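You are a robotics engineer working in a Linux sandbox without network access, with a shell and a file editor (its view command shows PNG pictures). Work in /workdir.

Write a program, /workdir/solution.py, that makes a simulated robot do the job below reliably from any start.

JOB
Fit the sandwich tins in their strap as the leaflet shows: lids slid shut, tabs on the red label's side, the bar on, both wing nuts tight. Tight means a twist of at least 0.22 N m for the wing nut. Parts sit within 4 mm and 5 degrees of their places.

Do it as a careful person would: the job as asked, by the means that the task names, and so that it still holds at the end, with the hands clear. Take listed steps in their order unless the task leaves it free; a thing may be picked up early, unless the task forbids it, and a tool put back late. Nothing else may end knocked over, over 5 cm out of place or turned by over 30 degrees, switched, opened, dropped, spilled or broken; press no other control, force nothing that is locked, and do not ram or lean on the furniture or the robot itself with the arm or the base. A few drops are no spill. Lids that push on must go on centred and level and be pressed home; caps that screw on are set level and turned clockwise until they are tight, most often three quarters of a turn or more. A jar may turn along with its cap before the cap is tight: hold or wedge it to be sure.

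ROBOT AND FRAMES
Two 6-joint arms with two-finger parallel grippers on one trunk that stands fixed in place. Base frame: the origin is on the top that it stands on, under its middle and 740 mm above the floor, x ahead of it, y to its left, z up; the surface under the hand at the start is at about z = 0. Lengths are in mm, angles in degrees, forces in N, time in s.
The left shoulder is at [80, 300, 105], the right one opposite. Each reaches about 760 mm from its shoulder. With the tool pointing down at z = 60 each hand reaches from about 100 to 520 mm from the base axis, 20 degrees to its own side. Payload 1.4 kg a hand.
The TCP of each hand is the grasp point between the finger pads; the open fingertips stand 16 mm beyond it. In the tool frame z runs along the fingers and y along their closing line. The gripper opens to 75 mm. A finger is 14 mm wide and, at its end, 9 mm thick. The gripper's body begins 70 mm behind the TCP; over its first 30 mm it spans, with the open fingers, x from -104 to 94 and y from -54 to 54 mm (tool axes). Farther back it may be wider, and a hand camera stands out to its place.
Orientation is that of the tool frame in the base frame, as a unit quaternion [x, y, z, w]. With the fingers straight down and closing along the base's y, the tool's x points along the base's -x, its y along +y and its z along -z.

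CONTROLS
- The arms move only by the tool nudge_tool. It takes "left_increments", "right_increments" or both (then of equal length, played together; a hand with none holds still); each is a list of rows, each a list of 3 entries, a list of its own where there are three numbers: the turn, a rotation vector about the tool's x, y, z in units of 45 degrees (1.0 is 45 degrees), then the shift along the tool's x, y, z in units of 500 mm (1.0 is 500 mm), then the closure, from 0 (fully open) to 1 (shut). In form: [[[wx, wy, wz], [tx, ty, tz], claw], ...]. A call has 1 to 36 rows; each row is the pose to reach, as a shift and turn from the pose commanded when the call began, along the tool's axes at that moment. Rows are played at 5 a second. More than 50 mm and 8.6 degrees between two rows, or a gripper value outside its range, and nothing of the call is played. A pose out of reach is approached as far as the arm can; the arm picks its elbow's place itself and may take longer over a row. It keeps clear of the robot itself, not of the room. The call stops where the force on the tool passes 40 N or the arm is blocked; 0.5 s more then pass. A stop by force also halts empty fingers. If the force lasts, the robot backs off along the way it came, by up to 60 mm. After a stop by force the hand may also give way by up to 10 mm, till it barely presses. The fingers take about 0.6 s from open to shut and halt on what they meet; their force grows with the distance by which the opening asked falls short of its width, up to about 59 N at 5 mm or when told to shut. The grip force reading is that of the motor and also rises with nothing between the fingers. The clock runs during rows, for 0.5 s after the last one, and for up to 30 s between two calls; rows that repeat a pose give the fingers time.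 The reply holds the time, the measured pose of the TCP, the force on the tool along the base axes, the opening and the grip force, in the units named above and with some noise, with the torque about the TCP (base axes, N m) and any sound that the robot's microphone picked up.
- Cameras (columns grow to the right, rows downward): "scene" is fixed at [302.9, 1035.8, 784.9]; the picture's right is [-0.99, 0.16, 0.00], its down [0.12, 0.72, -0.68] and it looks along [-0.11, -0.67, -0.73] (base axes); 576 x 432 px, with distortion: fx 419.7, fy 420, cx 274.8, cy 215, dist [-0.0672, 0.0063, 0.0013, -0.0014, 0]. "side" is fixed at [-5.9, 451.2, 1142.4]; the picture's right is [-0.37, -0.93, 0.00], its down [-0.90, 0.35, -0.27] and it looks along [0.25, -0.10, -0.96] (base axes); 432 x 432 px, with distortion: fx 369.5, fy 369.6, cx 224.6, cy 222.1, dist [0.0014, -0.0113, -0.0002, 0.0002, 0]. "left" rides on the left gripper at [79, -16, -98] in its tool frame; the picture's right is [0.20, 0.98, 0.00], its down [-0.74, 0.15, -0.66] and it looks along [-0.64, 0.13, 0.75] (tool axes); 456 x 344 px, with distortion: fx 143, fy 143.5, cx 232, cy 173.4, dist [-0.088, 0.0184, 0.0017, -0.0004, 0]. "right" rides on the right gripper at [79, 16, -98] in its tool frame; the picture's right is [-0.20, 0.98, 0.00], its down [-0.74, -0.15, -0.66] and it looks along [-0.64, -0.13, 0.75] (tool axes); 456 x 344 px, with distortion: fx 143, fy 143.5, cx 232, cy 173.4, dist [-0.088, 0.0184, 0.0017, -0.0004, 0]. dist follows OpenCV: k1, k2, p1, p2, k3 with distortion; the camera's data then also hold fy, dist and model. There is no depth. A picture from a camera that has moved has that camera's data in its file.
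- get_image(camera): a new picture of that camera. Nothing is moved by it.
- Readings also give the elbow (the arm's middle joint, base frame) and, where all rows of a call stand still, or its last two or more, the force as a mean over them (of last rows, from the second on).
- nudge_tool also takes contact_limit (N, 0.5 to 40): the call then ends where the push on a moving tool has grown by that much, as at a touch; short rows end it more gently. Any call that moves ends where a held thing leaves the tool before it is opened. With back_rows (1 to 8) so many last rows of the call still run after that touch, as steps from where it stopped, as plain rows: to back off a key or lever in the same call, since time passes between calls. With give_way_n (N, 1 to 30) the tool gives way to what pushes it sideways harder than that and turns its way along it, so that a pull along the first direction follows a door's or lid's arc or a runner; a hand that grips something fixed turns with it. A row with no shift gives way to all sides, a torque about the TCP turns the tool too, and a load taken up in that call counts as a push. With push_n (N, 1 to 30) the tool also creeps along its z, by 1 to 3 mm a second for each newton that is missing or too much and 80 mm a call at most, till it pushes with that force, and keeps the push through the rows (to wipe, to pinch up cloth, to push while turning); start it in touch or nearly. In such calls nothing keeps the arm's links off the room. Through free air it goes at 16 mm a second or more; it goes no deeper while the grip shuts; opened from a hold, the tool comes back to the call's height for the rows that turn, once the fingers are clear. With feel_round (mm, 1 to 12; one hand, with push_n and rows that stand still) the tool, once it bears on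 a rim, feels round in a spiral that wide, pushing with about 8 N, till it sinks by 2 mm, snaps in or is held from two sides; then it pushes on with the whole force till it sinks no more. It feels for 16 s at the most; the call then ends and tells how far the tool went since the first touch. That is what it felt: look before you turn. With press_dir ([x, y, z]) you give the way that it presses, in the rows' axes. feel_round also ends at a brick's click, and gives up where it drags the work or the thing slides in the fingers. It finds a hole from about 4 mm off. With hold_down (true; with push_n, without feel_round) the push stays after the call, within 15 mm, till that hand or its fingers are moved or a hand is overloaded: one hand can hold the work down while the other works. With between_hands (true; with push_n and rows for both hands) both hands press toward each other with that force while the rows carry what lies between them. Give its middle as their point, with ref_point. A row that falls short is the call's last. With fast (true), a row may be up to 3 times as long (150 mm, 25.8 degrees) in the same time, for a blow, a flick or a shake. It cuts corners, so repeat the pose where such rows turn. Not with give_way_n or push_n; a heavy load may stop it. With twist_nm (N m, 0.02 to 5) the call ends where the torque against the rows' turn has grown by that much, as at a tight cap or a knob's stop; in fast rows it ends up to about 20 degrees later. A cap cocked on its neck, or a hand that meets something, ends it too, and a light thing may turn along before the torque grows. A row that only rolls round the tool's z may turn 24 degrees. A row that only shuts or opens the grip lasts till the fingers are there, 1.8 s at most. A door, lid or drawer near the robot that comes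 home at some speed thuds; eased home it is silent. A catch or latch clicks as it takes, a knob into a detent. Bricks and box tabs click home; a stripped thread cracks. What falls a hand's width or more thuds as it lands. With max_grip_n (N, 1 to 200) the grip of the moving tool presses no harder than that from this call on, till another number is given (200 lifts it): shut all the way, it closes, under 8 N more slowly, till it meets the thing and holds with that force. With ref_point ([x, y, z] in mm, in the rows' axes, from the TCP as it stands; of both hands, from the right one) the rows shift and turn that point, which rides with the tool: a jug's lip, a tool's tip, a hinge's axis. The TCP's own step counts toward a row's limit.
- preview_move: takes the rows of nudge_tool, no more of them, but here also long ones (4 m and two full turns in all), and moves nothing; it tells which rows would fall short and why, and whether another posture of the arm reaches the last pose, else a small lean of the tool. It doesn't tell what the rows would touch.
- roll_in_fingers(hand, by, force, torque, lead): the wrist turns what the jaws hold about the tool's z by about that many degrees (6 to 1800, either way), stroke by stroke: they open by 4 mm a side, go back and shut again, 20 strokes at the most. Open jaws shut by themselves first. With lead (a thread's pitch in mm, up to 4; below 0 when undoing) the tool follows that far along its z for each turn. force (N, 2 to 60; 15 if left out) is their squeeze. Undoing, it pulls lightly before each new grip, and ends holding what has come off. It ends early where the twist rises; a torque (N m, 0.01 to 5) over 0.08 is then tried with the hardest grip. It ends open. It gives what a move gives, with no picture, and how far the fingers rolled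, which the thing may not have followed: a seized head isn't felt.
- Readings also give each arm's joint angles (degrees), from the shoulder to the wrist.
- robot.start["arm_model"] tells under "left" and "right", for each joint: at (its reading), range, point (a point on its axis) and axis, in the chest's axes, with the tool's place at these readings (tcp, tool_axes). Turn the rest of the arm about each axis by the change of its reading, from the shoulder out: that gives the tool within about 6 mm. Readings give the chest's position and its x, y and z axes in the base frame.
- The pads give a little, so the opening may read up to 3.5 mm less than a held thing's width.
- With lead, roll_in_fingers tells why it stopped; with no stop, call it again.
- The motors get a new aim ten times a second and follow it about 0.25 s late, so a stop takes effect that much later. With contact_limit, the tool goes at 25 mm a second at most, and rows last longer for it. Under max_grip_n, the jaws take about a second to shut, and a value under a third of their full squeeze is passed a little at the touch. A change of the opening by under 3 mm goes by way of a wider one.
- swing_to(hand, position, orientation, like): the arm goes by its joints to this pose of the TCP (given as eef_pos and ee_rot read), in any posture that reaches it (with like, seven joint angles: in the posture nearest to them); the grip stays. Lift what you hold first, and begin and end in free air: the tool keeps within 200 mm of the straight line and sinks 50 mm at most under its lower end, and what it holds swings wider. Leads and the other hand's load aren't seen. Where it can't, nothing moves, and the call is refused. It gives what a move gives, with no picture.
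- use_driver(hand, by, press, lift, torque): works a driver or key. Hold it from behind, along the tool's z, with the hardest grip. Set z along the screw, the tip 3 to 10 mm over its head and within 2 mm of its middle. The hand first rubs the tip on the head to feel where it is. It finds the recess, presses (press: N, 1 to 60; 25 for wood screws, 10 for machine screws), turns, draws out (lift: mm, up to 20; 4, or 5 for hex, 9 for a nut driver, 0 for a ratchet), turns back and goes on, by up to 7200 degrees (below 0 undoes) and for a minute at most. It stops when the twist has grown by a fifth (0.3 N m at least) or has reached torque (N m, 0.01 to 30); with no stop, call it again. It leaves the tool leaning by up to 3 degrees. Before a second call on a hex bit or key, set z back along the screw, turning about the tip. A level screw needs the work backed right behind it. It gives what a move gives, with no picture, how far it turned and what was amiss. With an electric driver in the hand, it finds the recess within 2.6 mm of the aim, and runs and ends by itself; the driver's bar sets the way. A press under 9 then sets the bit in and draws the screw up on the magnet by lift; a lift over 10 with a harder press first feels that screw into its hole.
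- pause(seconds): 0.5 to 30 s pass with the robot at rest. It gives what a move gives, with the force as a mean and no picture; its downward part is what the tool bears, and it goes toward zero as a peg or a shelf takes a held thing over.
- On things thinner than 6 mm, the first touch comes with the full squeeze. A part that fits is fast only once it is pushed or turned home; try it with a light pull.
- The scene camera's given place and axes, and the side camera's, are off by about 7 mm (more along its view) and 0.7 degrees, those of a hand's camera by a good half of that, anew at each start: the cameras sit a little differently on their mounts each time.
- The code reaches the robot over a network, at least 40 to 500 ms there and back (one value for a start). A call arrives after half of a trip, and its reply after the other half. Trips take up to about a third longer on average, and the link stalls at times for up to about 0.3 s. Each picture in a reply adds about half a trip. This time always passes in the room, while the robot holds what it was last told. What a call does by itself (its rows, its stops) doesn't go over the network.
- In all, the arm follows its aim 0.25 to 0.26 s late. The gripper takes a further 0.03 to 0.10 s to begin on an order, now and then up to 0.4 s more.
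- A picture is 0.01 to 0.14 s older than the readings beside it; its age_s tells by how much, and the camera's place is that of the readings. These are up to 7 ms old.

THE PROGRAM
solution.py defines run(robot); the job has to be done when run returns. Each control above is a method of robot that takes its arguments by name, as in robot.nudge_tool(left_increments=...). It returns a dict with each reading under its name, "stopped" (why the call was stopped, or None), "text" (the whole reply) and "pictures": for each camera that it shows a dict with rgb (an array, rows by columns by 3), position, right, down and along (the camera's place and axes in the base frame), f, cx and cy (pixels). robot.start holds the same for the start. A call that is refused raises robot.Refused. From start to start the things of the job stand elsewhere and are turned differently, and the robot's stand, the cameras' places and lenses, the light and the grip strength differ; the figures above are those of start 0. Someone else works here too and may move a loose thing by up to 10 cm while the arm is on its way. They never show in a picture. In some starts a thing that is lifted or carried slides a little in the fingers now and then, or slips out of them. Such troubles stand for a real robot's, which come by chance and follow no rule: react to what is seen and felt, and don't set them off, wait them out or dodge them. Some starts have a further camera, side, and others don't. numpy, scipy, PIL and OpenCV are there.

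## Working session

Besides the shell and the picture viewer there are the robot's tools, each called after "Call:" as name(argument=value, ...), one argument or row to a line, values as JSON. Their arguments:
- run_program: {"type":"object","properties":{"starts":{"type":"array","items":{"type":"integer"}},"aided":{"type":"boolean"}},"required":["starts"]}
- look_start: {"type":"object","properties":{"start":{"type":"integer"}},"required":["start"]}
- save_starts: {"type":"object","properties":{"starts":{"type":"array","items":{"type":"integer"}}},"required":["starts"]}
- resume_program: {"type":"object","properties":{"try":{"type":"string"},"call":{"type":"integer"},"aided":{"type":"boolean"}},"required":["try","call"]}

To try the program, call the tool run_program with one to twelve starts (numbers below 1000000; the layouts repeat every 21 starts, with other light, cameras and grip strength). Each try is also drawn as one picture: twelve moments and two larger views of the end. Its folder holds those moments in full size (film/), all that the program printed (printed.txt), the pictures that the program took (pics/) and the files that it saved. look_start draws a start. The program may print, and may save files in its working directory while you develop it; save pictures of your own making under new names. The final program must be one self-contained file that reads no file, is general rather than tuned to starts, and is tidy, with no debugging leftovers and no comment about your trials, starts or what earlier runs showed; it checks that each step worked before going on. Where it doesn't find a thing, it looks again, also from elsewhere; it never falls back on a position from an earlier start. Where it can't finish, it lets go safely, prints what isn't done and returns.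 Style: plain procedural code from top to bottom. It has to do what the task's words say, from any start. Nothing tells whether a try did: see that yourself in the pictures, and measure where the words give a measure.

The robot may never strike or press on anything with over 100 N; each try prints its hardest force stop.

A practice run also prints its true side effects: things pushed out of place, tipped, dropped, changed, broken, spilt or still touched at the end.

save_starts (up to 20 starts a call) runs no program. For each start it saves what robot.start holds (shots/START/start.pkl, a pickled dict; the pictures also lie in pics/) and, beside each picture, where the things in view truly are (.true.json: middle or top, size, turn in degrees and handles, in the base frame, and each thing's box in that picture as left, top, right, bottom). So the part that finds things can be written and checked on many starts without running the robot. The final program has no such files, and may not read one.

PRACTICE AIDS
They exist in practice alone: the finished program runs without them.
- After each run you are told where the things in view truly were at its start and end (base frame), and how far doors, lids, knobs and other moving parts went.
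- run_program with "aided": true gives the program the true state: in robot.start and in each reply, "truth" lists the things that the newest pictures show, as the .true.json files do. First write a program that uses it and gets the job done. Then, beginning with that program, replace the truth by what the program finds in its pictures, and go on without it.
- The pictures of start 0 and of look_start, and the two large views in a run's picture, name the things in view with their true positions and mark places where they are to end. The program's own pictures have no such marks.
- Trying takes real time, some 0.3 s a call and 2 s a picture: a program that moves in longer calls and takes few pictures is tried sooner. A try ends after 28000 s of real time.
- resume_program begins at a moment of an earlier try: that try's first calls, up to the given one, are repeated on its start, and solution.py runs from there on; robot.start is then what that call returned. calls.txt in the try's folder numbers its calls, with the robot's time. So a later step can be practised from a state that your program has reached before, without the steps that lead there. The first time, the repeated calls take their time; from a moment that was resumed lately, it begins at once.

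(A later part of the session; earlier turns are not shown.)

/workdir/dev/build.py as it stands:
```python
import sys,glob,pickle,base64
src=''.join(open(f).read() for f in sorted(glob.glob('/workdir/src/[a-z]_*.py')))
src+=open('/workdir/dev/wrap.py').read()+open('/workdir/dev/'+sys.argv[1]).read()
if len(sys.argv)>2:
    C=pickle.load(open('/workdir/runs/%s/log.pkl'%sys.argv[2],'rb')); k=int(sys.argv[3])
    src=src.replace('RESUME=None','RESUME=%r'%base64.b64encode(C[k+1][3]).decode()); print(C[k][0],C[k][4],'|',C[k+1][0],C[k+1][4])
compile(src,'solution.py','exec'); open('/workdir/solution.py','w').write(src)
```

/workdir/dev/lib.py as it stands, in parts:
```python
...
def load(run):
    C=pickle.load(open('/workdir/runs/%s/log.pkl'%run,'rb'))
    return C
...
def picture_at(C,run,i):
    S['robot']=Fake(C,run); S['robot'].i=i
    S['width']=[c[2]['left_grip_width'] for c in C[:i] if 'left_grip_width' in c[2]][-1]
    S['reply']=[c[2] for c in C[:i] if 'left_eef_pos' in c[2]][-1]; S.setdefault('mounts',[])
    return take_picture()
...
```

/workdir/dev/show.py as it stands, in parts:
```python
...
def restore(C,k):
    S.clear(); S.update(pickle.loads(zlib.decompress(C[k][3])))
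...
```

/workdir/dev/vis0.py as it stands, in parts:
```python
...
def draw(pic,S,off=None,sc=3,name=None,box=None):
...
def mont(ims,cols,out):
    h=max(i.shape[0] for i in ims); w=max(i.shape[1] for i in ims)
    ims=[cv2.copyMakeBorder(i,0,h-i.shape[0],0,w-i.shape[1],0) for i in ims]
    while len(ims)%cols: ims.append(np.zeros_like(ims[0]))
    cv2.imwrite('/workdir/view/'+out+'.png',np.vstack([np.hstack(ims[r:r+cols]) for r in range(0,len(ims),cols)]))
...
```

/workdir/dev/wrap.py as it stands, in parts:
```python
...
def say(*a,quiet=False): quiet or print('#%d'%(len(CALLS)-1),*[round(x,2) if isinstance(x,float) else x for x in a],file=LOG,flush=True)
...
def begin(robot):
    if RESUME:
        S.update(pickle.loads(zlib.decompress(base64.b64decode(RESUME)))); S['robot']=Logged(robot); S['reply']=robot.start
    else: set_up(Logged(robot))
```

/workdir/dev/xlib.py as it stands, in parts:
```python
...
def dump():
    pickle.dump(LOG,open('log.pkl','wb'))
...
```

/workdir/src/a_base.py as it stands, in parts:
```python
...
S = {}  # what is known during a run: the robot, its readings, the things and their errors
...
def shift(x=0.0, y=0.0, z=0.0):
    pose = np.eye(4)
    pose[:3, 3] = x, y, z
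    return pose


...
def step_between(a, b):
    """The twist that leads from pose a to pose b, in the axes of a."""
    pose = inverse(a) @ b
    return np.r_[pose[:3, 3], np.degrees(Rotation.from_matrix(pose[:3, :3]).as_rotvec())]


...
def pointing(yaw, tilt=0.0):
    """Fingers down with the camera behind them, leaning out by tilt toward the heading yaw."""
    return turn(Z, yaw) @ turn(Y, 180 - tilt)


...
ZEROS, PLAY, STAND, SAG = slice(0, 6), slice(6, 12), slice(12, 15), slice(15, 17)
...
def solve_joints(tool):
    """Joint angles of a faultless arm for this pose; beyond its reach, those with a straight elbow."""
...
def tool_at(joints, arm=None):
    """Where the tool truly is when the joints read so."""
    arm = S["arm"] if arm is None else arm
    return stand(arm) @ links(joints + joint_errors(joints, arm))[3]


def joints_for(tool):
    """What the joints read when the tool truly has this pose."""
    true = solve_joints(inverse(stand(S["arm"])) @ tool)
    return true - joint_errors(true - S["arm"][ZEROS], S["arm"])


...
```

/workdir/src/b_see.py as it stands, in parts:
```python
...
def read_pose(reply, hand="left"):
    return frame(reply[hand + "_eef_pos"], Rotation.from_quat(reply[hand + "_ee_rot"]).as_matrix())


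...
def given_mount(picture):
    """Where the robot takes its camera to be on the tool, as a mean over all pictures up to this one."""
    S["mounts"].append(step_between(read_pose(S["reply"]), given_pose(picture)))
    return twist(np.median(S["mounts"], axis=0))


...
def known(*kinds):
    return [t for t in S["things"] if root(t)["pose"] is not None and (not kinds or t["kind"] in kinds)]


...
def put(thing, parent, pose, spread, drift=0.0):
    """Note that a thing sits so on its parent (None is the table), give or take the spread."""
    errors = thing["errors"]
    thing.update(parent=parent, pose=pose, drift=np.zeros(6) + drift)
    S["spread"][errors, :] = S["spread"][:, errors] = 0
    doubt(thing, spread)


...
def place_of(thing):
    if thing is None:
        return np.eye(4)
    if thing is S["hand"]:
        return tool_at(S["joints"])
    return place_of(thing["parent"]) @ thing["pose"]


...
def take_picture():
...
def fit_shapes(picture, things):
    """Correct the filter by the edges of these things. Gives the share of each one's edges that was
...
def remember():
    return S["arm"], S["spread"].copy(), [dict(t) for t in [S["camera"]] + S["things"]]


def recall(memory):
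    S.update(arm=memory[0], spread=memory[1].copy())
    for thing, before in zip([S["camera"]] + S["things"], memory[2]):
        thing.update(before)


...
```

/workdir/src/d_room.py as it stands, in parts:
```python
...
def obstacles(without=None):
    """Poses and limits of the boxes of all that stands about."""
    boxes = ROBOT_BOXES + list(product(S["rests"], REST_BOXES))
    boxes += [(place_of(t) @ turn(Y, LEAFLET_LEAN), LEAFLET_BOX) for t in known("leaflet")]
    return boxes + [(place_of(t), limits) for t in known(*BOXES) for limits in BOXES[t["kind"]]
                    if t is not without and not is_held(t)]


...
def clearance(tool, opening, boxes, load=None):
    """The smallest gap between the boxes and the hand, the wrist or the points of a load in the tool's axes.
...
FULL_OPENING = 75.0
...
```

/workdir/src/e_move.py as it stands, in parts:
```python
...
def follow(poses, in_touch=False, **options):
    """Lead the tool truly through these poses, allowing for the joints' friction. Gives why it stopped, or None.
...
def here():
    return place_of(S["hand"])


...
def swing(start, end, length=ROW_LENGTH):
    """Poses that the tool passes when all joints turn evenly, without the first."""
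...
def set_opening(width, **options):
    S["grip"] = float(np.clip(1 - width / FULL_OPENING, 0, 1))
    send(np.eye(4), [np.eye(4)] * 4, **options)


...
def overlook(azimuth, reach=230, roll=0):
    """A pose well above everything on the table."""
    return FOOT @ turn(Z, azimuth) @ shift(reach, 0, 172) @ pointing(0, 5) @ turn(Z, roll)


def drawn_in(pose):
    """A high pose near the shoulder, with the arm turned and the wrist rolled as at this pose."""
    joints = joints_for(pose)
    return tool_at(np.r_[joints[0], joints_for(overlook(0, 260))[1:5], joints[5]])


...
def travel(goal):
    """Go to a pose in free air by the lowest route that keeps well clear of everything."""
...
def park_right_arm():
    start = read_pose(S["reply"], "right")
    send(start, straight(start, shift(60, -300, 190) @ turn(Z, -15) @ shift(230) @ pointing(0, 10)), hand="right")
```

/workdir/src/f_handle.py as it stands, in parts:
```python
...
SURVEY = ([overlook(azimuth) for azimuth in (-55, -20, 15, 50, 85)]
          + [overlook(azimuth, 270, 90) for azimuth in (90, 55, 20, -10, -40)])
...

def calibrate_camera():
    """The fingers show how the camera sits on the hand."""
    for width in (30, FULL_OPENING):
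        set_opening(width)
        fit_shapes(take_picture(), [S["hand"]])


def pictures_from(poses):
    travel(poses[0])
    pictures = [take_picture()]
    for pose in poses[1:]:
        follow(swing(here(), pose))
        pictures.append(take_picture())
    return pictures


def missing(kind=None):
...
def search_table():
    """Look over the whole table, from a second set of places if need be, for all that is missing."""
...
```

```bash
cd /workdir; cat dev/show.py dev/lib.py dev/raw.py dev/calls.py dev/t16.py; cat runs/018_start26/log.txt | cut -c1-170 | head -70; ls runs/018_start26 runs/018_start26/pics | head -30
```

```text
from lib import *
import zlib
def restore(C,k):
    S.clear(); S.update(pickle.loads(zlib.decompress(C[k][3])))
def shot(C,run,k,sc=1,over=True,crop=None):
    while C[k][0]!="get_image": k-=1
    restore(C,k); p=picture_at(C,run,k); restore(C,k+1)
    fit=' '.join('%s%d'%(t['kind'][0],t['fit']*100) for t in known() if t['fit'] and (is_held(t) or t['fit']<.6))
    return draw(p,None if over else [],sc,'%d %s %s'%(k,C[k][4].split('>')[-2:][0],fit),crop)
if __name__=='__main__':
    run=sys.argv[1]; C=load(run); sc=int(sys.argv[2][0]); over='n' not in sys.argv[2]
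    ks=[]
    for a in sys.argv[3:]:
        if '-' in a: lo,hi=map(int,a.split('-')); ks+=[k for k in range(lo,min(hi+1,len(C))) if C[k][0]=='get_image']
        else: ks.append(int(a))
    mont([shot(C,run,k,sc,over) for k in ks],min(len(ks),{1:3,2:2}.get(sc,1)))
import sys,pickle,time,glob,os,json
for f in sorted(glob.glob('/workdir/src/[a-z]_*.py')): exec(compile(open(f).read(),f,'exec'))
np.set_printoptions(precision=2,suppress=True,linewidth=200)
def load(run):
    C=pickle.load(open('/workdir/runs/%s/log.pkl'%run,'rb'))
    return C
def rgb(C,run,i,cam='left'):
    fs=sorted(glob.glob('/workdir/runs/%s/pics/*_%s.png'%(run,cam)),key=lambda f:int(os.path.basename(f).split('_')[0]))
    idx=[k for k,c in enumerate(C) if c[0]=='get_image' and c[1]['camera']==cam]
    return cv2.imread(fs[len(fs)-len(idx)+idx.index(i)])[...,::-1].copy()
class Fake:
    def __init__(s,C,run): s.C=C; s.run=run; s.start=C[0][2]; s.i=0
    def get_image(s,camera):
        r=s.C[s.i][2]; return dict(r,pictures={camera:dict(r['pictures'][camera],rgb=rgb(s.C,s.run,s.i,camera))})
def picture_at(C,run,i):
    S['robot']=Fake(C,run); S['robot'].i=i
    S['width']=[c[2]['left_grip_width'] for c in C[:i] if 'left_grip_width' in c[2]][-1]
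    S['reply']=[c[2] for c in C[:i] if 'left_eef_pos' in c[2]][-1]; S.setdefault('mounts',[])
    return take_picture()
def mont(ims,cols,out='a'):
    h=max(i.shape[0] for i in ims); w=max(i.shape[1] for i in ims)
    ims=[cv2.copyMakeBorder(i,0,h-i.shape[0],0,w-i.shape[1],0) for i in ims]
    while len(ims)%cols: ims.append(np.zeros_like(ims[0]))
    cv2.imwrite('/workdir/view/'+out+'.png',np.vstack([np.hstack(ims[r:r+cols]) for r in range(0,len(ims),cols)]))
def draw(pic,things=None,sc=2,name=None,crop=None):
    im=cv2.resize(np.ascontiguousarray(pic['rgb'][...,::-1]),None,fx=sc,fy=sc,interpolation=cv2.INTER_CUBIC)
    things=known(*SHAPES) if things is None else things
    if things:
        S['joints']=pic['joints']; E=expected_edges(pic,things)
        if len(E['owner']):
            pl,cr=search_edges(pic,E,3); ok=(cr*np.exp(-.5*(pl/.7)**2)).sum(1)>.1
            for u,o in zip(E['pixels'],ok): cv2.circle(im,tuple(int(x*16) for x in (u+.5)*sc-.5),5*sc,(0,255,0) if o else (0,0,255),-1,cv2.LINE_AA,4)
    if crop: im=im[crop[1]*sc:crop[3]*sc,crop[0]*sc:crop[2]*sc]
    im=np.ascontiguousarray(im[::-1,::-1])
    if name is not None: cv2.putText(im,str(name),(4,16),0,.5,(255,0,255),1)
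    return im
def say(*a,**k): pass
import sys,cv2,numpy as np,glob
run=sys.argv[1]; sc=int(sys.argv[2]); ims=[]
idx=[int(l.split()[0]) for l in open('/workdir/runs/%s/calls.txt'%run) if 'get_image' in l]; fs=sorted(glob.glob('/workdir/runs/%s/pics/*_left.png'%run),key=lambda f:int(f.split('/')[-1].split('_')[0]))[-len(idx):]
for k in sys.argv[3:]:
    im=cv2.imread(fs[max(i for i,j in enumerate(idx) if j<=int(k))])
    im=np.ascontiguousarray(cv2.resize(im,None,fx=sc,fy=sc,interpolation=cv2.INTER_CUBIC)[::-1,::-1]); cv2.putText(im,k,(4,16),0,.5,(255,0,255),1); ims.append(im)
c=min(len(ims),{1:3,2:2}.get(sc,1))
while len(ims)%c: ims.append(ims[0]*0)
cv2.imwrite('/workdir/view/a.png',np.vstack([np.hstack(ims[r:r+c]) for r in range(0,len(ims),c)]))
from show import *
run=sys.argv[1]; C=load(run); lo,hi=int(sys.argv[2]),int(sys.argv[3])
for k in range(lo,min(hi+1,len(C)-1)):
    n,kw,r,st,wh=C[k]; wh='>'.join(wh.split('>')[-3:])
    if n=='get_image':
        restore(C,k+1); print(k,'PIC',wh,' '.join('%s%d'%(t['kind'][0],t['fit']*100) for t in known() if t['fit'] is not None))
    else:
        print(k,wh,len(kw.get('left_increments',[])),{a:b for a,b in kw.items() if 'incre' not in a} or '',r['left_eef_pos'],'F',r['left_wrist_force'],'Tz',r['left_wrist_torque'][2],'w',r['left_grip_width'],(r['stopped'] or '')[:60])
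from show import *
for run in sys.argv[1:]:
    C=load(run)
    for k in (7,27,min(150,len(C)-1),len(C)-1):
        restore(C,k); m=twist(np.median(S['mounts'],axis=0)); e=S['camera']['errors']
        print(run,k,'mount',step_between(m,S['camera']['pose']),'sd',np.sqrt(np.diag(S['spread'])[e])[[0,2,3]],'arm',S['arm'][[1,2,3,4,5,12,13,14,15,16]].round(1))
#26 plan tin 300 [(0, 56, 0, False)]
#36 grip tin [-0.4  0.7  0.  -0.1  0.1 -0.2] 0.75 [-0.6, -0.3, 1.1]
#39 held 54.9 [ 0.4 -0.3 -0.1  0.  -0.5 -0.2] 0.76
#47 lower tin [-0.3 -0.3 -0.1 -0.   0.1 -0. ] 0.82 [1.4, 0.6, 3.7]
#50 left tin [  -0.9 -123.3    1.9    0.1    0.1   -0.2] 0.85
#50 plan tin 366 [(0, 56, 0, False)]
#60 grip tin [ 0.8 -0.6  0.7  0.2  0.2 -0.1] 0.82 [0.5, 0.7, 1.8]
#63 held 55.0 [ 1.  -0.3  1.2  0.  -0.3 -0.2] 0.79
#71 lower tin [ 0.5 -1.3 -0.1 -0.1 -0.1 -0. ] 0.82 [1.2, 0.7, 5.6]
#74 left tin [ -0.8 -42.4   1.9   0.    0.1  -0.1] 0.83
#74 plan tin 408 [(0, 56, 0, False)]
#90 grip tin [-1.3  0.4  1.   0.2  0.1  0. ] 0.78 [-0.4, -1.2, -0.3]
#93 held 55.2 [ 0.8 -0.2  0.1  0.  -0.4 -0.1] 0.75
#103 SLIP? tin 0.8 0.84 [-0.4 -0.   0.8  0.   1.5  0. ]
#103 lower tin [ 0.1 -0.8  0.3 -0.   0.  -0.1] 0.8 [-0.1, 0.1, 3.4]
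#106 left tin [-1.  40.1  1.9  0.1  0.1 -0.1] 0.85
#106 plan tin 551 [(30, 56, 30, False)]
#122 grip tin [ 3.2 -0.6  2.2  0.1  0.3 -0.2] 0.81 [1.7, 2.9, 1.2]
#124 plan tin 551 [(40, 56, 40, False)]
#134 grip tin [-0.9  1.  -0.8 -0.2 -0.1  0.1] 0.82 [-1.4, -0.4, 0.8]
#137 held 55.6 [ 0.8 -0.1 -0.  -0.2  0.  -0.1] 0.83
#146   ! lower>press stopped in row
#147 lower tin [ 2.3  1.1  0.3  0.3 -0.2 -0.3] 0.84 [0.1, -1.6, 0.9]
#150 left tin [  2.  124.1   2.2  -0.   -0.1  -0.2] 0.85
#150 plan lid 366 [(0, 61, 0, False)]
#159   ! grasp>ease stopped in row
#161   ! grasp>ease stopped in row
#165   ! grasp>ease stopped in row
#166 grip lid [ 1.2  0.  -4.7  0.1 -0.1  0. ] 0.82 [-0.8, 1.9, 1.1]
#168 plan lid 368 [(5, 61, 5, False)]
#177   ! grasp>ease stopped in row
#179   ! grasp>ease stopped in row
#181   ! grasp>ease stopped in row
#183   ! grasp>ease stopped in row
#184 grip lid [ 0.  -0.1 -4.8  0.1  0.2  0. ] 0.82 [-0.5, 0.0, 1.3]
#186 plan lid 368 [(10, 61, 10, False)]
#195   ! grasp>ease stopped in row
#197   ! grasp>ease stopped in row
#199   ! grasp>ease stopped in row
#201   ! grasp>ease stopped in row
#202 grip lid [ 0.9  0.4 -4.7  0.1  0.1 -0. ] 0.83 [0.5, -0.3, 1.8]
#204 plan lid 367 [(10, 61, 10, False)]
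#213   ! grasp>ease stopped in row
#215   ! grasp>ease stopped in row
#217   ! grasp>ease stopped in row
#219   ! grasp>ease stopped in row
#220 grip lid [-0.6  0.1 -4.5  0.1 -0.1  0.1] 0.83 [-0.7, -0.6, 1.3]
#222 plan lid 368 [(15, 61, 0, False)]
#231   ! grasp>ease stopped in row
#233   ! grasp>ease stopped in row
#235   ! grasp>ease stopped in row
#237   ! grasp>ease stopped in row
#238 grip lid [ 0.6 -0.1 -4.7  0.1  0.1 -0. ] 0.83 [-0.2, -0.4, 0.3]
#240 plan lid 368 [(15, 61, 15, False)]
#249   ! grasp>ease stopped in row
#251   ! grasp>ease stopped in row
#253   ! grasp>ease stopped in row
#255   ! grasp>ease stopped in row
#256 grip lid [-0.6 -0.1 -4.7  0.1  0.1 -0.1] 0.82 [1.3, -2.2, 2.5]
#258 plan lid 368 [(15, 61, 15, False)]
#267   ! grasp>ease stopped in row
#269   ! grasp>ease stopped in row
#271   ! grasp>ease stopped in row
#273   ! grasp>ease stopped in row
#274 grip lid [ 0.2  0.4 -4.9  0.1  0.2  0.1] 0.83 [-1.6, 1.1, -0.7]
#276 plan lid 368 [(20, 61, 5, False)]
#285   ! grasp>ease stopped in row
#287   ! grasp>ease stopped in row
#289   ! grasp>ease stopped in row
#291   ! grasp>ease stopped in row
runs/018_start26:
calls.txt
film
film.png
log.pkl
log.txt
pics
printed.txt
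solution.py

runs/018_start26/pics:
000_left.json
000_left.png
000_right.json
000_right.png
000_scene.json
000_scene.png
000_side.json
000_side.png
005_left.json
005_left.png
007_left.json
007_left.png
010_left.json
010_left.png
012_left.json
012_left.png
015_left.json
015_left.png
017_left.json
```

```bash
cd /workdir/dev; export OMP_NUM_THREADS=1; python t16.py 018_start26 018_start51 018_start21 018_start49; python calls.py 018_start26 0 9; cat > t17.py <<'E'
from show import *
ims=[]
for run in sys.argv[1:]:
    C=load(run)
    ks=[k for k in range(10) if C[k][0]=='get_image'][:2]
    for k in ks:
        restore(C,k); p=picture_at(C,run,k); restore(C,k+1); ims.append(draw(p,[S['hand']],2,run,crop=(60,120,400,344)))
mont(ims,2)
E
python t17.py 018_start26 018_start51
```

```text
018_start26 7 mount [ 1.87 -1.21 -8.94 -0.39  0.17  0.06] sd [0.59 0.26 0.28] arm [0. 0. 0. 0. 0. 0. 0. 0. 0. 0.]
018_start26 27 mount [ 1.99 -1.47 -9.42 -0.45  0.14  0.05] sd [0.49 0.24 0.08] arm [ 0.2 -1.1 -1.2  0.3  1.2 -0.8  0.3 -0.8 -0.  -0. ]
018_start26 150 mount [ 1.45 -1.79 -9.8  -0.51  0.25 -0.08] sd [0.34 0.21 0.07] arm [ 0.2  0.  -2.2  0.3  1.   3.2  0.3 -0.8  0.6 -0.2]
018_start26 297 mount [ 1.44 -1.67 -9.9  -0.46  0.23 -0.09] sd [0.33 0.21 0.06] arm [ 0.   0.3 -2.5  0.3  0.9  4.2  0.2 -0.7  0.5 -0.2]
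018_start51 7 mount [ 2.52  0.65  9.29 -0.09  0.19  0.31] sd [0.44 0.16 0.24] arm [0. 0. 0. 0. 0. 0. 0. 0. 0. 0.]
018_start51 27 mount [ 2.56  0.24  9.31 -0.4   0.16  0.27] sd [0.38 0.15 0.08] arm [ 0.9  1.   4.3 -1.3  0.4 -0.5  0.2 -1.4 -0.  -0. ]
018_start51 150 mount [ 2.8   0.17  9.19 -0.46  0.08  0.15] sd [0.3  0.14 0.07] arm [ 0.9  0.6  4.6 -1.1  0.5 -2.6  0.2 -1.4  0.2  0.1]
018_start51 171 mount [ 2.84  0.15  9.21 -0.47  0.08  0.15] sd [0.3  0.14 0.07] arm [ 0.9  0.6  4.6 -1.1  0.5 -2.4  0.2 -1.4  0.4  0.1]
018_start21 7 mount [-0.25  2.28  0.84 -0.13  0.06 -0.06] sd [0.51 0.2  0.26] arm [0. 0. 0. 0. 0. 0. 0. 0. 0. 0.]
018_start21 27 mount [-0.47  1.77  0.83 -0.45 -0.   -0.03] sd [0.43 0.19 0.08] arm [ 0.3 -0.8 -2.6  1.4  0.8 -1.8  0.1 -0.8  0.  -0. ]
018_start21 150 mount [-0.57  1.88  0.8  -0.46  0.02 -0.16] sd [0.3  0.17 0.07] arm [ 0.2 -0.  -3.3  1.5  0.8  0.8  0.1 -0.7  0.4 -0.1]
018_start21 327 mount [-0.72  1.99  0.74 -0.4   0.09 -0.16] sd [0.24 0.16 0.06] arm [ 0.2 -0.1 -3.2  1.4  0.8  0.5  0.  -0.7  0.4 -0.2]
018_start49 7 mount [ 1.53  2.99 11.36 -0.07  0.43  0.08] sd [0.43 0.16 0.24] arm [0. 0. 0. 0. 0. 0. 0. 0. 0. 0.]
018_start49 27 mount [ 1.46  2.83 11.47 -0.24  0.48  0.  ] sd [0.36 0.15 0.08] arm [ 0.6  0.3  2.   0.6  3.7 -0.3 -0.1 -1.3  0.  -0. ]
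018_start49 150 mount [ 1.61  2.77 11.4  -0.26  0.44 -0.06] sd [0.25 0.14 0.05] arm [ 0.6  0.3  1.9  0.6  3.7 -0.8 -0.1 -1.2  0.5 -0. ]
018_start49 740 mount [ 1.31  2.84 11.39 -0.22  0.55 -0.08] sd [0.18 0.12 0.03] arm [ 0.5  0.3  1.9  0.6  3.6 -0.6 -0.2 -1.1  0.4 -0.2]
0  0  [396.4, 297.4, 118.8] F [0.1, -0.5, 0.1] Tz 0.0 w 75.2 
1 park_right_arm 0  [396.4, 297.2, 118.8] F [-0.3, -0.4, 0.2] Tz 0.0 w 75.2 
2 travel 11  [192.8, 111.5, 171.4] F [0.7, 0.1, 0.6] Tz -0.01 w 75.2 
3 calibrate_camera>set_opening 4  [192.4, 112.9, 171.4] F [-0.3, -0.5, 0.2] Tz -0.02 w 30.2 
4 PIC calibrate_camera 
5 calibrate_camera>set_opening 4  [192.3, 112.8, 171.4] F [0.0, -0.2, -0.1] Tz -0.02 w 74.3 
6 PIC calibrate_camera 
7 search_table>pictures_from>travel 2  [191.9, 110.9, 171.4] F [-0.6, 1.4, -0.5] Tz -0.03 w 74.3 
8 PIC search_table>pictures_from 
9 search_table>pictures_from 6  [275.0, 221.4, 172.5] F [0.7, -1.0, 0.0] Tz 0.02 w 74.3 
```

View /workdir/view/a.png

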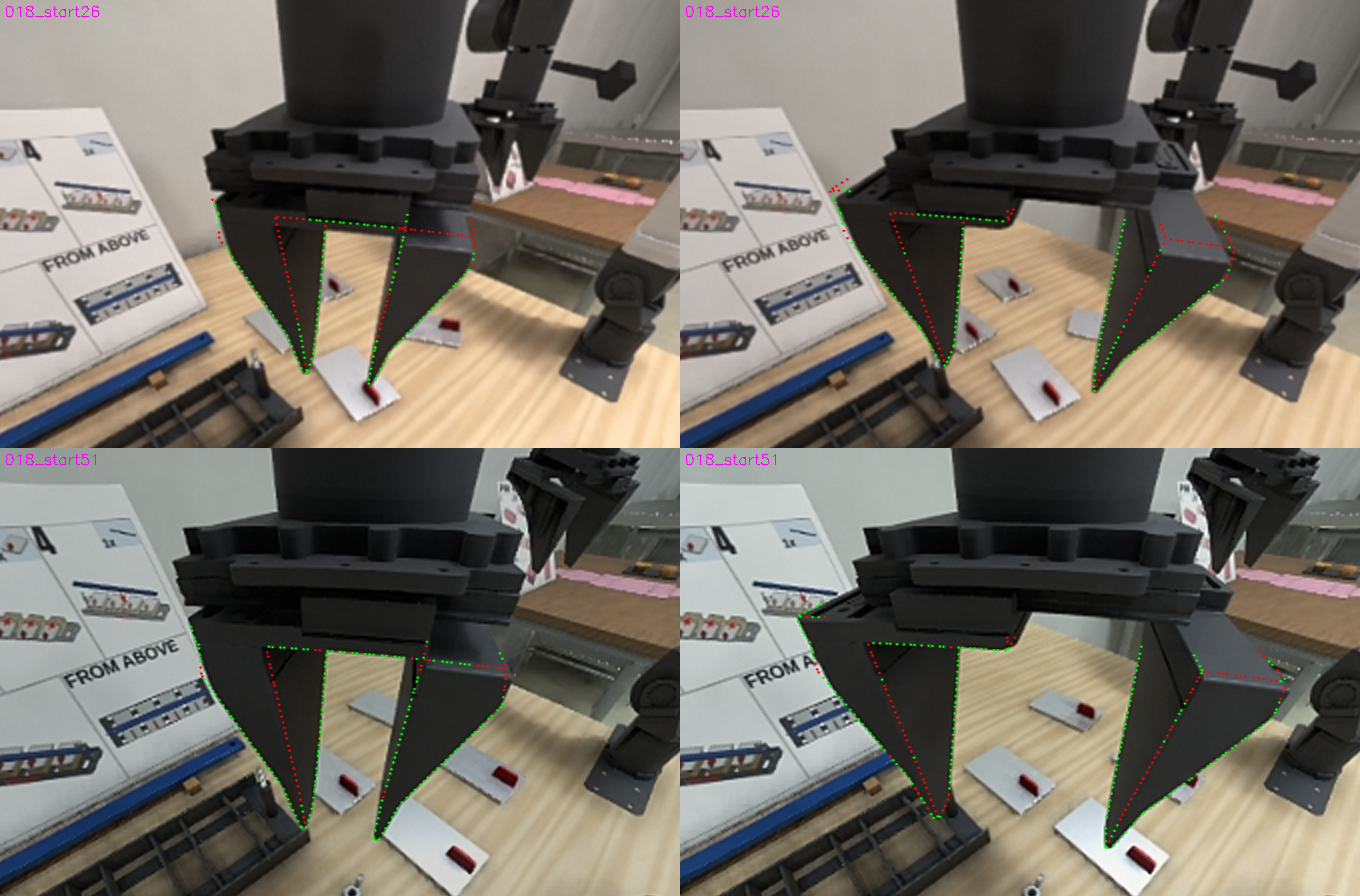

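```bash
cd /workdir/dev; export OMP_NUM_THREADS=1; cat > t17.py <<'E'
from show import *
for run in sys.argv[1:]:
    C=load(run)
    ks=[k for k in range(10) if C[k][0]=='get_image'][:2]
    restore(C,ks[0]); ps=[picture_at(C,run,k) for k in ks]; m=S['camera']['pose'].copy()
    print(run,ps[0]['f'],ps[0]['dist'],m[:3,3])
    for dz in (-16,-8,0,8,16):
        put(S['camera'],S['hand'],m@shift(z=dz),(3,3,7,.4,.4,.4))
        for it in range(2):
            if it: put(S['camera'],S['hand'],S['camera']['pose'],(3,3,7,.4,.4,.4))
            sh=[]
            for p in ps:
                S['joints']=p['joints']; sh+=fit_shapes(p,[S['hand']])
            print('  ',dz,step_between(m,S['camera']['pose']),np.round(sh,3),end='')
        print()
E
python t17.py 018_start26 018_start51 018_start21 018_start49
```

```text
018_start26 143.0 [-0.09  0.02  0.   -0.    0.  ] [ 75.75 -15.72 -94.3 ]
   -16 [  1.97   0.31 -12.73   0.02   0.17  -0.04] [0.77 0.74]   -16 [  1.77   0.37 -12.74   0.05   0.26  -0.05] [0.77 0.74]
   -8 [  1.91   0.32 -12.72   0.02   0.2   -0.04] [0.77 0.74]   -8 [  1.72   0.37 -12.74   0.05   0.28  -0.06] [0.78 0.74]
   0 [  1.89   0.32 -12.71   0.02   0.21  -0.05] [0.77 0.74]   0 [  1.7    0.35 -12.71   0.04   0.28  -0.06] [0.78 0.74]
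   8 [ 0.98 -3.78  2.65  0.01  0.91 -0.24] [0.52 0.26]   8 [-0.48 -4.1   2.66 -0.19  1.63 -0.45] [0.55 0.27]
   16 [ 0.96 -3.71  2.72  0.04  0.92 -0.24] [0.52 0.26]   16 [-0.46 -3.9   2.74 -0.08  1.62 -0.42] [0.55 0.26]
018_start51 143.0 [-0.09  0.02  0.   -0.    0.  ] [ 78.48 -16.07 -97.38]
   -16 [2.2  2.58 5.17 0.07 0.34 0.34] [0.63 0.6 ]   -16 [ 2.5   0.76  9.24 -0.02  0.26  0.38] [0.76 0.69]
   -8 [2.4  1.83 7.26 0.13 0.26 0.33] [0.69 0.66]   -8 [ 2.55  0.78  9.25 -0.01  0.24  0.4 ] [0.75 0.69]
   0 [ 2.62  0.61  9.23 -0.12  0.18  0.33] [0.75 0.7 ]   0 [ 2.66  0.56  9.24 -0.16  0.18  0.39] [0.76 0.7 ]
   8 [ 2.57  0.64  9.25 -0.1   0.2   0.32] [0.76 0.69]   8 [ 2.64  0.56  9.24 -0.16  0.19  0.38] [0.76 0.7 ]
   16 [ 2.56  0.63  9.25 -0.11  0.21  0.32] [0.76 0.69]   16 [ 2.64  0.56  9.24 -0.16  0.19  0.39] [0.76 0.7 ]
018_start21 143.0 [-0.09  0.02  0.   -0.    0.  ] [ 78.76 -16.77 -97.64]
   -16 [-0.3   2.36  0.99 -0.13  0.03 -0.08] [0.76 0.73]   -16 [-0.35  2.29  1.07 -0.16  0.05 -0.09] [0.76 0.73]
   -8 [-0.28  2.33  1.03 -0.14  0.03 -0.07] [0.76 0.73]   -8 [-0.38  2.29  1.08 -0.16  0.07 -0.08] [0.76 0.74]
   0 [-0.26  2.33  1.04 -0.14  0.02 -0.06] [0.76 0.73]   0 [-0.34  2.3   1.01 -0.17  0.05 -0.08] [0.76 0.73]
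   8 [-0.26  2.33  1.02 -0.14  0.02 -0.07] [0.76 0.73]   8 [-0.35  2.29  1.01 -0.17  0.05 -0.1 ] [0.76 0.73]
   16 [-1.3  -1.82 15.99 -0.17  1.02 -0.14] [0.5  0.27]   16 [-2.73 -1.96 16.11 -0.28  1.77 -0.32] [0.5  0.28]
018_start49 143.0 [-0.09  0.02  0.   -0.    0.  ] [ 78.22 -16.51 -97.47]
   -16 [ 1.5   4.88  7.62  0.16  0.58 -0.05] [0.59 0.56]   -16 [ 1.43  3.13 11.4   0.09  0.7  -0.09] [0.73 0.71]
   -8 [ 1.85  2.98 11.39 -0.03  0.51 -0.03] [0.73 0.71]   -8 [ 1.59  3.03 11.42  0.01  0.63 -0.06] [0.73 0.71]
   0 [ 1.86  2.97 11.4  -0.03  0.51 -0.02] [0.72 0.71]   0 [ 1.58  3.01 11.43  0.    0.63 -0.06] [0.73 0.71]
   8 [ 1.92  3.02 11.42 -0.    0.47 -0.03] [0.73 0.7 ]   8 [ 1.57  3.03 11.43  0.01  0.63 -0.06] [0.73 0.71]
   16 [ 1.83  2.99 11.43 -0.02  0.51 -0.03] [0.73 0.71]   16 [ 1.56  3.03 11.43  0.02  0.64 -0.06] [0.73 0.71]
```

```bash
cd /workdir/dev; export OMP_NUM_THREADS=1; cut -c1-200 ../runs/018_start51/log.txt | sed -n 14,50p; cat ../runs/018_start51/printed.txt | tail -5| cut -c1-300; python calls.py 018_start51 100 122 | cut -c1-200; python show.py 018_start51 1 100-125
```

```text
#98   ! lower>press stopped in row
#99 lower tin [ 0.2  0.2 -0.2  0.1  0.1  0.1] 0.83 [-0.5, 0.0, 2.4]
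#102 left tin [-0.6 41.2  2.   0.  -0.   0.2] 0.86
#102 plan tin 510 [(20, 56, 20, False)]
#105 REFIND tin None
#105 REFIND tin None
#111 replan tin 4.41 0.54
#111 plan tin 514 [(20, 56, 20, False)]
#114 REFIND tin None
#114 REFIND tin None
#120 replan tin 2.69 10.94
#120 plan tin 517 [(20, 56, 20, False)]
#123 REFIND tin None
#123 REFIND tin None
#129 replan tin 1.3 4.22
#129 plan tin 518 [(20, 56, 20, False)]
#132 REFIND tin None
#132 REFIND tin None
#138 replan tin 1.01 0.84
#138 plan tin 518 [(20, 56, 20, False)]
#141 REFIND tin None
#141 REFIND tin None
#147 replan tin 0.22 0.21
#147 plan tin 519 [(20, 56, 20, False)]
#150 REFIND tin None
#150 REFIND tin None
#156 replan tin 0.17 0.65
#156 plan tin 519 [(20, 56, 20, False)]
#159 REFIND tin None
#159 REFIND tin None
#165 replan tin 0.49 0.01
#165 plan tin 518 [(20, 56, 20, False)]
#168 REFIND tin [19.9  6.2  0.   0.   0.   0.7]
#168 replan tin 20.85 0.68
Stopped: could not pick up a tin. Not fitted: tin, lid, lid, lid, lid, bar, nut, nut.
100 leave>let_go>set_opening 4  [333.8, 331.3, 45.8] F [1.9, 0.1, 1.0] Tz -0.02 w 66.0 
101 seat_tin>leave>move 4  [332.4, 331.2, 88.6] F [0.1, 0.3, -1.2] Tz 0.0 w 66.0 
102 PIC seat_tin>leave>look s73 t86 t84 t86 t84 l81 b84
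103 pick>grasp>set_opening 4  [332.6, 331.1, 88.8] F [-1.0, -0.4, -0.3] Tz -0.01 w 69.1 
104 pick>grasp>travel 18  [473.3, 655.7, 102.4] F [-3.7, -0.1, 4.0] Tz 0.04 w 69.2 
105 PIC grasp>locate>look t9
106 locate>pictures_from>travel 12  [298.2, 371.3, 184.9] F [0.9, 1.4, 0.7] Tz 0.0 w 69.1 
107 PIC grasp>locate>pictures_from t9
108 grasp>locate>pictures_from 6  [196.7, 514.8, 174.0] F [0.7, 0.9, 0.3] Tz 0.0 w 69.1 
109 PIC grasp>locate>pictures_from t9
110 grasp>locate>pictures_from 3  [261.1, 453.3, 173.0] F [-0.5, 0.2, -1.3] Tz 0.02 w 69.1 
111 PIC grasp>locate>pictures_from t85
112 pick>grasp>set_opening 4  [261.3, 453.3, 173.0] F [-1.0, -1.0, -0.7] Tz 0.01 w 69.1 
113 pick>grasp>travel 11  [478.4, 661.9, 104.0] F [-3.1, -1.2, 1.3] Tz -0.02 w 69.1 
114 PIC grasp>locate>look t13
115 locate>pictures_from>travel 12  [301.3, 372.6, 174.4] F [1.4, 0.9, 1.3] Tz -0.03 w 69.1 
116 PIC grasp>locate>pictures_from t13
117 grasp>locate>pictures_from 6  [198.1, 511.7, 175.2] F [1.3, 1.2, 1.3] Tz -0.04 w 69.1 
118 PIC grasp>locate>pictures_from t13
119 grasp>locate>pictures_from 3  [261.8, 455.0, 172.6] F [-0.6, -2.0, -0.8] Tz -0.02 w 69.1 
120 PIC grasp>locate>pictures_from t67
121 pick>grasp>set_opening 4  [261.9, 455.0, 172.7] F [-0.5, -1.1, -1.5] Tz 0.0 w 69.1 
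122 pick>grasp>travel 11  [477.7, 652.0, 96.6] F [-3.5, -2.3, -1.3] Tz 0.02 w 69.1 
```

View /workdir/view/a.png

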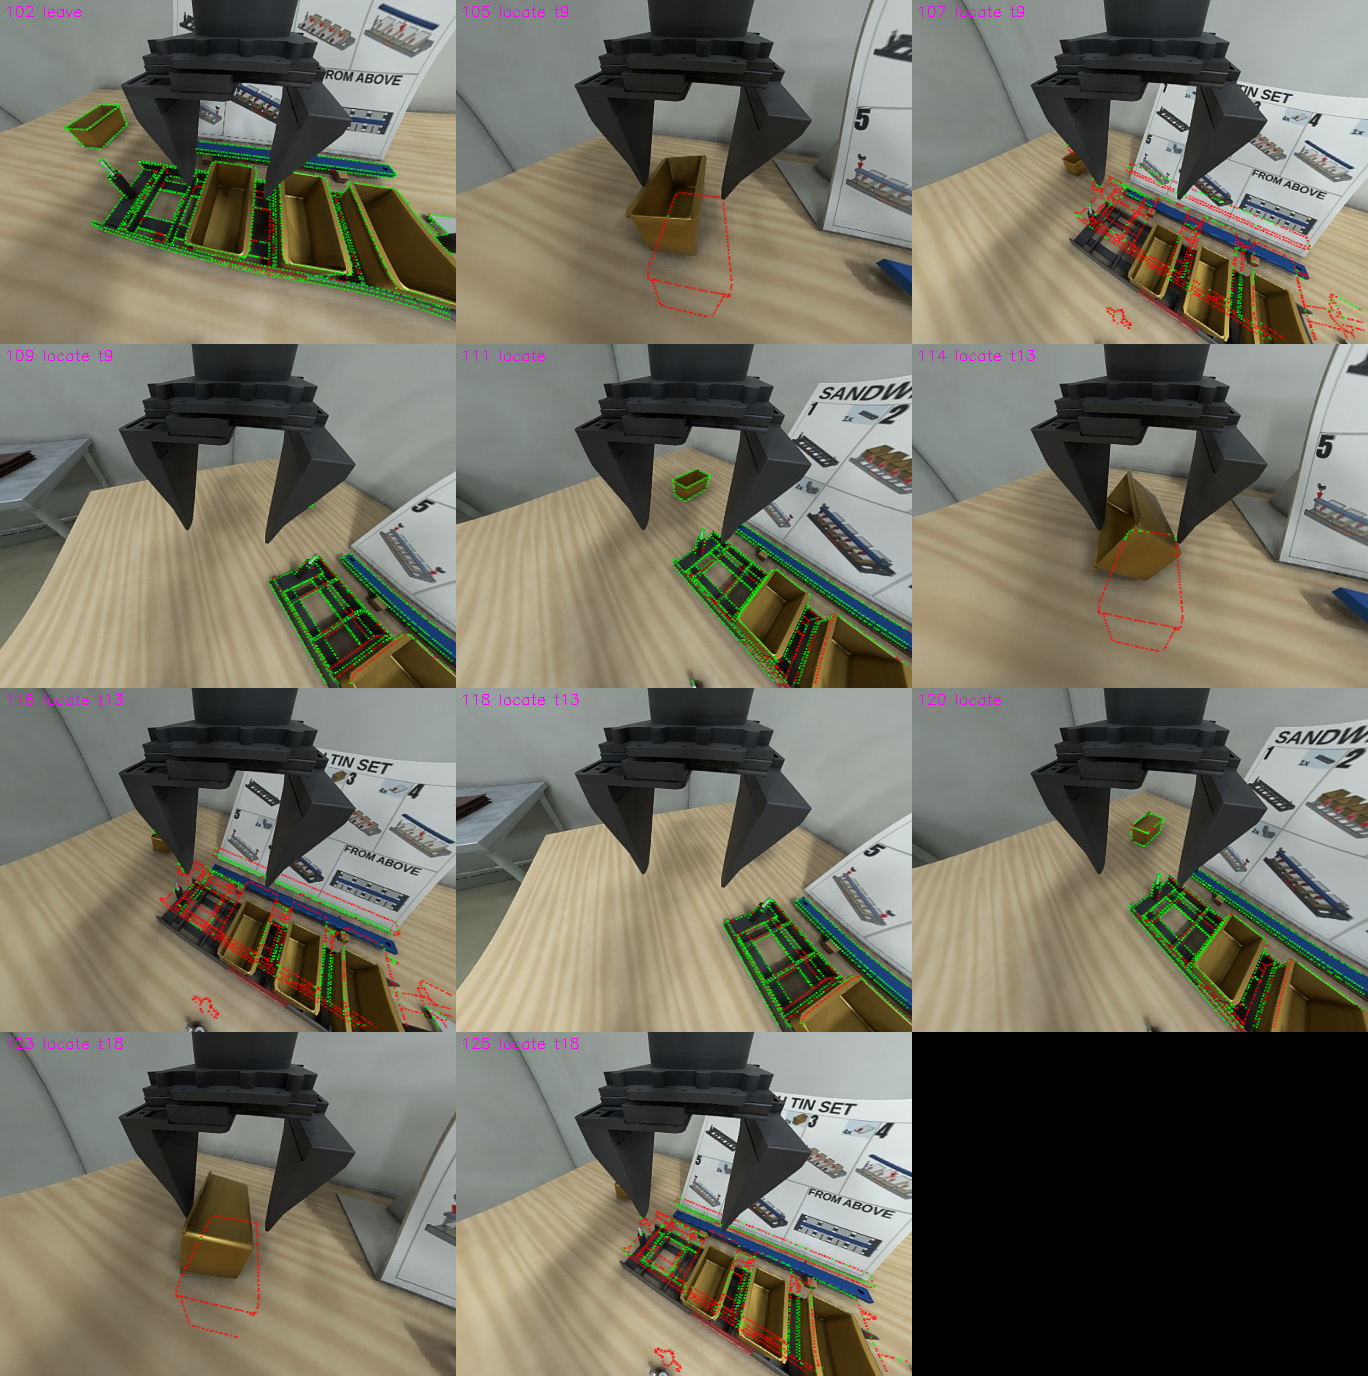

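```bash
cd /workdir/dev; export OMP_NUM_THREADS=1; cat > t18.py <<'E'
from show import *
run=sys.argv[1]; C=load(run)
for k in range(int(sys.argv[2]),int(sys.argv[3])):
    r=C[k][2]; restore(C,k+1)
    if 'left_eef_pos' in r: print(k,np.array(r['left_joint angles']),solve_joints(read_pose(r)),S['aim'],r['clock'])
    else:
        p=r['pictures']['left']; print(k,'pic',p.get('age_s'),S['joints'],[ (a,b) for a,b in r.items() if a not in('pictures','text')])
E
python t18.py 018_start51 100 120
```

```text
100 [ -4.8   8.3   0.  113.4  53.3  91.1  -6.6] [ -4.81   8.21 113.41  53.31  91.11  -6.57] [ -4.74   8.4  113.41  53.04  90.96  -6.34] 162.9
101 [ -4.8   6.    0.  106.   63.1  91.1  -6.6] [ -4.8    6.02 105.93  63.21  91.13  -6.56] [ -4.82   5.93 105.85  63.25  90.98  -6.34] 164.4
102 pic 0.047 [ -4.83   6.03 105.91  63.19  91.12  -6.58] [('stopped', None), ('taken', '')]
103 [ -4.8   6.    0.  105.9  63.2  91.1  -6.6] [ -4.77   6.06 105.85  63.26  91.13  -6.54] [ -4.82   5.93 105.85  63.25  90.98  -6.34] 166.6
104 [-40.7  57.9   0.   24.4  73.7  80.8 -37.8] [-40.69  57.95  24.2   73.81  80.87 -37.8 ] [-40.77  57.95  24.2   73.81  80.49 -37.81] 171.7
105 pic 0.037 [-40.77  57.76  24.42  73.15  81.04 -37.86] [('stopped', None), ('taken', '')]
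106 [-17.2  -0.7   0.   90.8  82.7  89.1  -0.6] [-17.17  -0.7   90.74  82.68  89.1   -0.53] [-17.01  -0.98  90.94  82.68  89.48  -0.12] 178.2
107 pic 0.036 [-17.17  -0.69  90.77  82.68  89.09  -0.53] [('stopped', None), ('taken', '')]
108 [-56.   -2.5   0.   95.   77.4  92.4   0.4] [-56.05  -2.49  94.96  77.47  92.34   0.32] [-56.05  -2.75  94.99  77.4   92.52   0.82] 180.2
109 pic 0.035 [-56.01  -2.6   95.07  77.45  92.4    0.41] [('stopped', None), ('taken', '')]
110 [-36.1  -2.5   0.   95.2  77.7  92.    0.6] [-36.1   -2.44  95.13  77.75  92.01   0.6 ] [-36.08  -2.24  94.93  77.96  91.75   0.51] 181.6
111 pic 0.043 [-36.02  -2.51  95.22  77.66  92.04   0.66] [('stopped', None), ('taken', '')]
112 [-36.1  -2.5   0.   95.2  77.7  92.    0.6] [-36.08  -2.41  95.1   77.75  92.01   0.62] [-36.08  -2.24  94.93  77.96  91.75   0.51] 183.4
113 [-40.6  58.4   0.   23.4  72.4  81.5 -38.7] [-40.56  58.77  22.71  72.88  81.57 -38.76] [-40.58  58.77  22.71  72.88  81.19 -38.76] 186.5
114 pic 0.03 [-40.44  58.67  24.1   73.45  80.68 -38.58] [('stopped', None), ('taken', '')]
115 [-17.6   0.5   0.   92.1  81.2  88.3  -1.5] [-17.56   0.47  92.09  81.21  88.37  -1.47] [-17.4    0.19  92.29  81.21  88.75  -0.93] 192.7
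116 pic 0.046 [-17.65   0.49  92.04  81.26  88.3   -1.55] [('stopped', None), ('taken', '')]
117 [-55.6  -2.9   0.   95.1  77.7  92.2   0.8] [-55.56  -2.95  95.11  77.65  92.22   0.82] [-55.62  -2.98  95.11  77.49  92.45   1.07] 194.7
118 pic 0.044 [-55.55  -2.93  95.05  77.71  92.24   0.89] [('stopped', None), ('taken', '')]
119 [-36.3  -2.3   0.   95.1  77.4  92.    0.3] [-36.3   -2.22  95.02  77.53  91.92   0.15] [-36.14  -2.13  94.82  77.46  91.71  -0.04] 196.2
```

```bash
cd /workdir/dev; export OMP_NUM_THREADS=1; cat > t19.py <<'E'
from show import *
run=sys.argv[1]; C=load(run)
for k in map(int,sys.argv[2:]):
    restore(C,k); p=picture_at(C,run,k); mem=remember(); res=[]
    for j in range(6):
        for d in (-10,-5,5,10):
            recall(mem); a=S['arm'].copy(); a[6+j]=d; S['arm']=a; S['looked_from']=p['joints']; S['joints']=p['joints']
            S['spread'][PLAY,:]=0;S['spread'][:,PLAY]=0; S['spread'][PLAY,PLAY]=np.eye(6)*9
            th=known('strap','tin','bar')
            for it in range(2):
                S['spread'][PLAY,:]=0;S['spread'][:,PLAY]=0; S['spread'][PLAY,PLAY]=np.eye(6)*9
                sh=fit_shapes(p,th)
            res.append((np.mean([s for s in sh if s is not None] or [0]),S['arm'][PLAY].copy()))
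    res.sort(key=lambda r:-r[0]); print(k,[(round(r[0],2),r[1].round(1)) for r in res[:2]])
E
python t19.py 018_start51 105 107 109 111 114 116 118 125; python -c "
import pickle
C=pickle.load(open('/workdir/runs/018_start51/log.pkl','rb'))
print(C[104][2]['text'][:900]); print(C[105][2]['text'][:600])"
```

```text
105 [(np.float64(0.49), array([ 3. , -3.2, 11.5, -0.2,  7.3,  0.1])), (np.float64(0.47), array([0.2, 2.1, 1.2, 6.4, 0.1, 0.9]))]
107 [(np.float64(0.81), array([-0.2,  0.6, -7.6,  0.8, -0.2, -0.1])), (np.float64(0.8), array([-0.2,  0.4, -7.4,  0.7, -0.2, -0.1]))]
109 [(np.float64(0.79), array([-0.1,  1. , -0.9,  0.9, -0.1, -0. ])), (np.float64(0.79), array([-0.1,  0.6, -0.5,  0.7, -0.1,  0.1]))]
111 [(np.float64(0.82), array([-0.1,  0.2, -0.3,  0.5, -0. ,  0.2])), (np.float64(0.82), array([-0. ,  0.1, -0.2,  0.5, -0. ,  0.2]))]
114 [(np.float64(0.67), array([-1.4,  2.3,  8.1,  0.7, -1.8,  1.4])), (np.float64(0.56), array([-0.1,  0.7,  6.3, -0.9, -3. , -6.6]))]
116 [(np.float64(0.78), array([-0.2,  0.1, -4.8,  0.4, -0.2, -0.1])), (np.float64(0.78), array([-0.2,  0. , -4.8,  0.4, -0.2, -0.1]))]
118 [(np.float64(0.79), array([-0.2, -0.1,  0.3,  0.2, -0.2,  0.2])), (np.float64(0.73), array([-1.7, -0.3,  3. , -2.9, -2. , -1.5]))]
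125 [(np.float64(0.8), array([-0.1,  0.5, -4.1,  0.6, -0.2, -0.1])), (np.float64(0.79), array([-0.2,  0.4, -4. ,  0.6, -0.2, -0.2]))]
clock: 171.7
left_eef_pos: [473.3, 655.7, 102.4]
left_ee_rot: [-0.008, 0.975, 0.071, 0.21]
left_wrist_force: [-3.7, -0.1, 4.0]
left_wrist_torque: [0.2, -0.02, 0.04]
left_grip_width: 69.2
left_grasp_force: 0.2
left_joint angles: [-40.7, 57.9, 0.0, 24.4, 73.7, 80.8, -37.8]
left_elbow: [246.0, 459.6, 245.9]
right_eef_pos: [281.5, -361.3, 190.0]
right_ee_rot: [0.131, 0.987, -0.014, 0.086]
right_wrist_force: [-0.2, -0.2, 0.2]
right_wrist_torque: [-0.04, 0.01, -0.02]
right_grip_width: 75.1
right_grasp_force: 0.0
right_joint angles: [-15.2, -6.9, 0.0, 95.3, 81.6, 90.3, -0.2]
right_elbow: [50.4, -297.7, 364.7]
left joints allow a turn about the tool's z of: [80.0, 0.0]
chest position: [-0.1, 0.1, 105.2]
chest axes: [[1.0, 0.0, 0.0001], [0.0, 1.0, 0.0001], [-0.0001, -0.0001, 1.0]]
taken
```

```bash
cd /workdir; python - <<'E'
import re
p='/workdir/src/f_handle.py'; s=open(p).read()
old=s[s.index('def calibrate_camera'):s.index('def pictures_from')]
new='''def calibrate_camera():
    """The fingers show how the camera sits on the hand. Along its view it can be far off."""
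    pictures, results = [], []
    for width in (30, FULL_OPENING):
        set_opening(width)
        pictures.append(take_picture())
    for along in (0, -8, 8, -16, 16):
        S["camera"]["pose"] = given_mount(pictures[-1]) @ shift(z=along)
        for _ in range(2):
            put(S["camera"], S["hand"], S["camera"]["pose"], (3, 3, 7, .4, .4, .4))
            share = sum(fit_shapes(picture, [S["hand"]])[0] or 0 for picture in pictures)
        results.append((share, remember()))
    recall(max(results, key=lambda result: result[0])[1])


'''
open(p,'w').write(s.replace(old,new))
E
cat > dev/y7.py <<'E'
def run(robot):
    global ROW_TURN
    begin(robot)
    try:
        park_right_arm(); travel(SURVEY[0]); calibrate_camera(); search_table()
        far=max((tool_at(np.array([-a,38,26,74,90,0.])) for a in range(-30,90,10)),key=lambda p:clearance(p,75,obstacles()))
        az=-solve_joints(place_of(S['strap'])@pointing(0))[0]
        for rt,mid in ((7,0),(3,0),(7,1)):
            ROW_TURN=rt
            if mid: far=tool_at(joints_for(far)+(0,-15,25,0,0,0))
            travel(far); S['robot'].pause(seconds=2)
            follow(swing(here(),drawn_in(far))+swing(drawn_in(far),overlook(az)) if rt==0 else swing(here(),overlook(az))) if clearance(swing(here(),overlook(az))[len(swing(here(),overlook(az)))//2],75,obstacles())>30 else travel(overlook(az))
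            say('near',rt,mid)
            for i in range(3): take_picture()
            S['robot'].pause(seconds=3); take_picture()
            follow(swing(here(),overlook(az+8))); take_picture()
    finally: dump()
E
python dev/build.py y7.py
```

```text
(no output)
```

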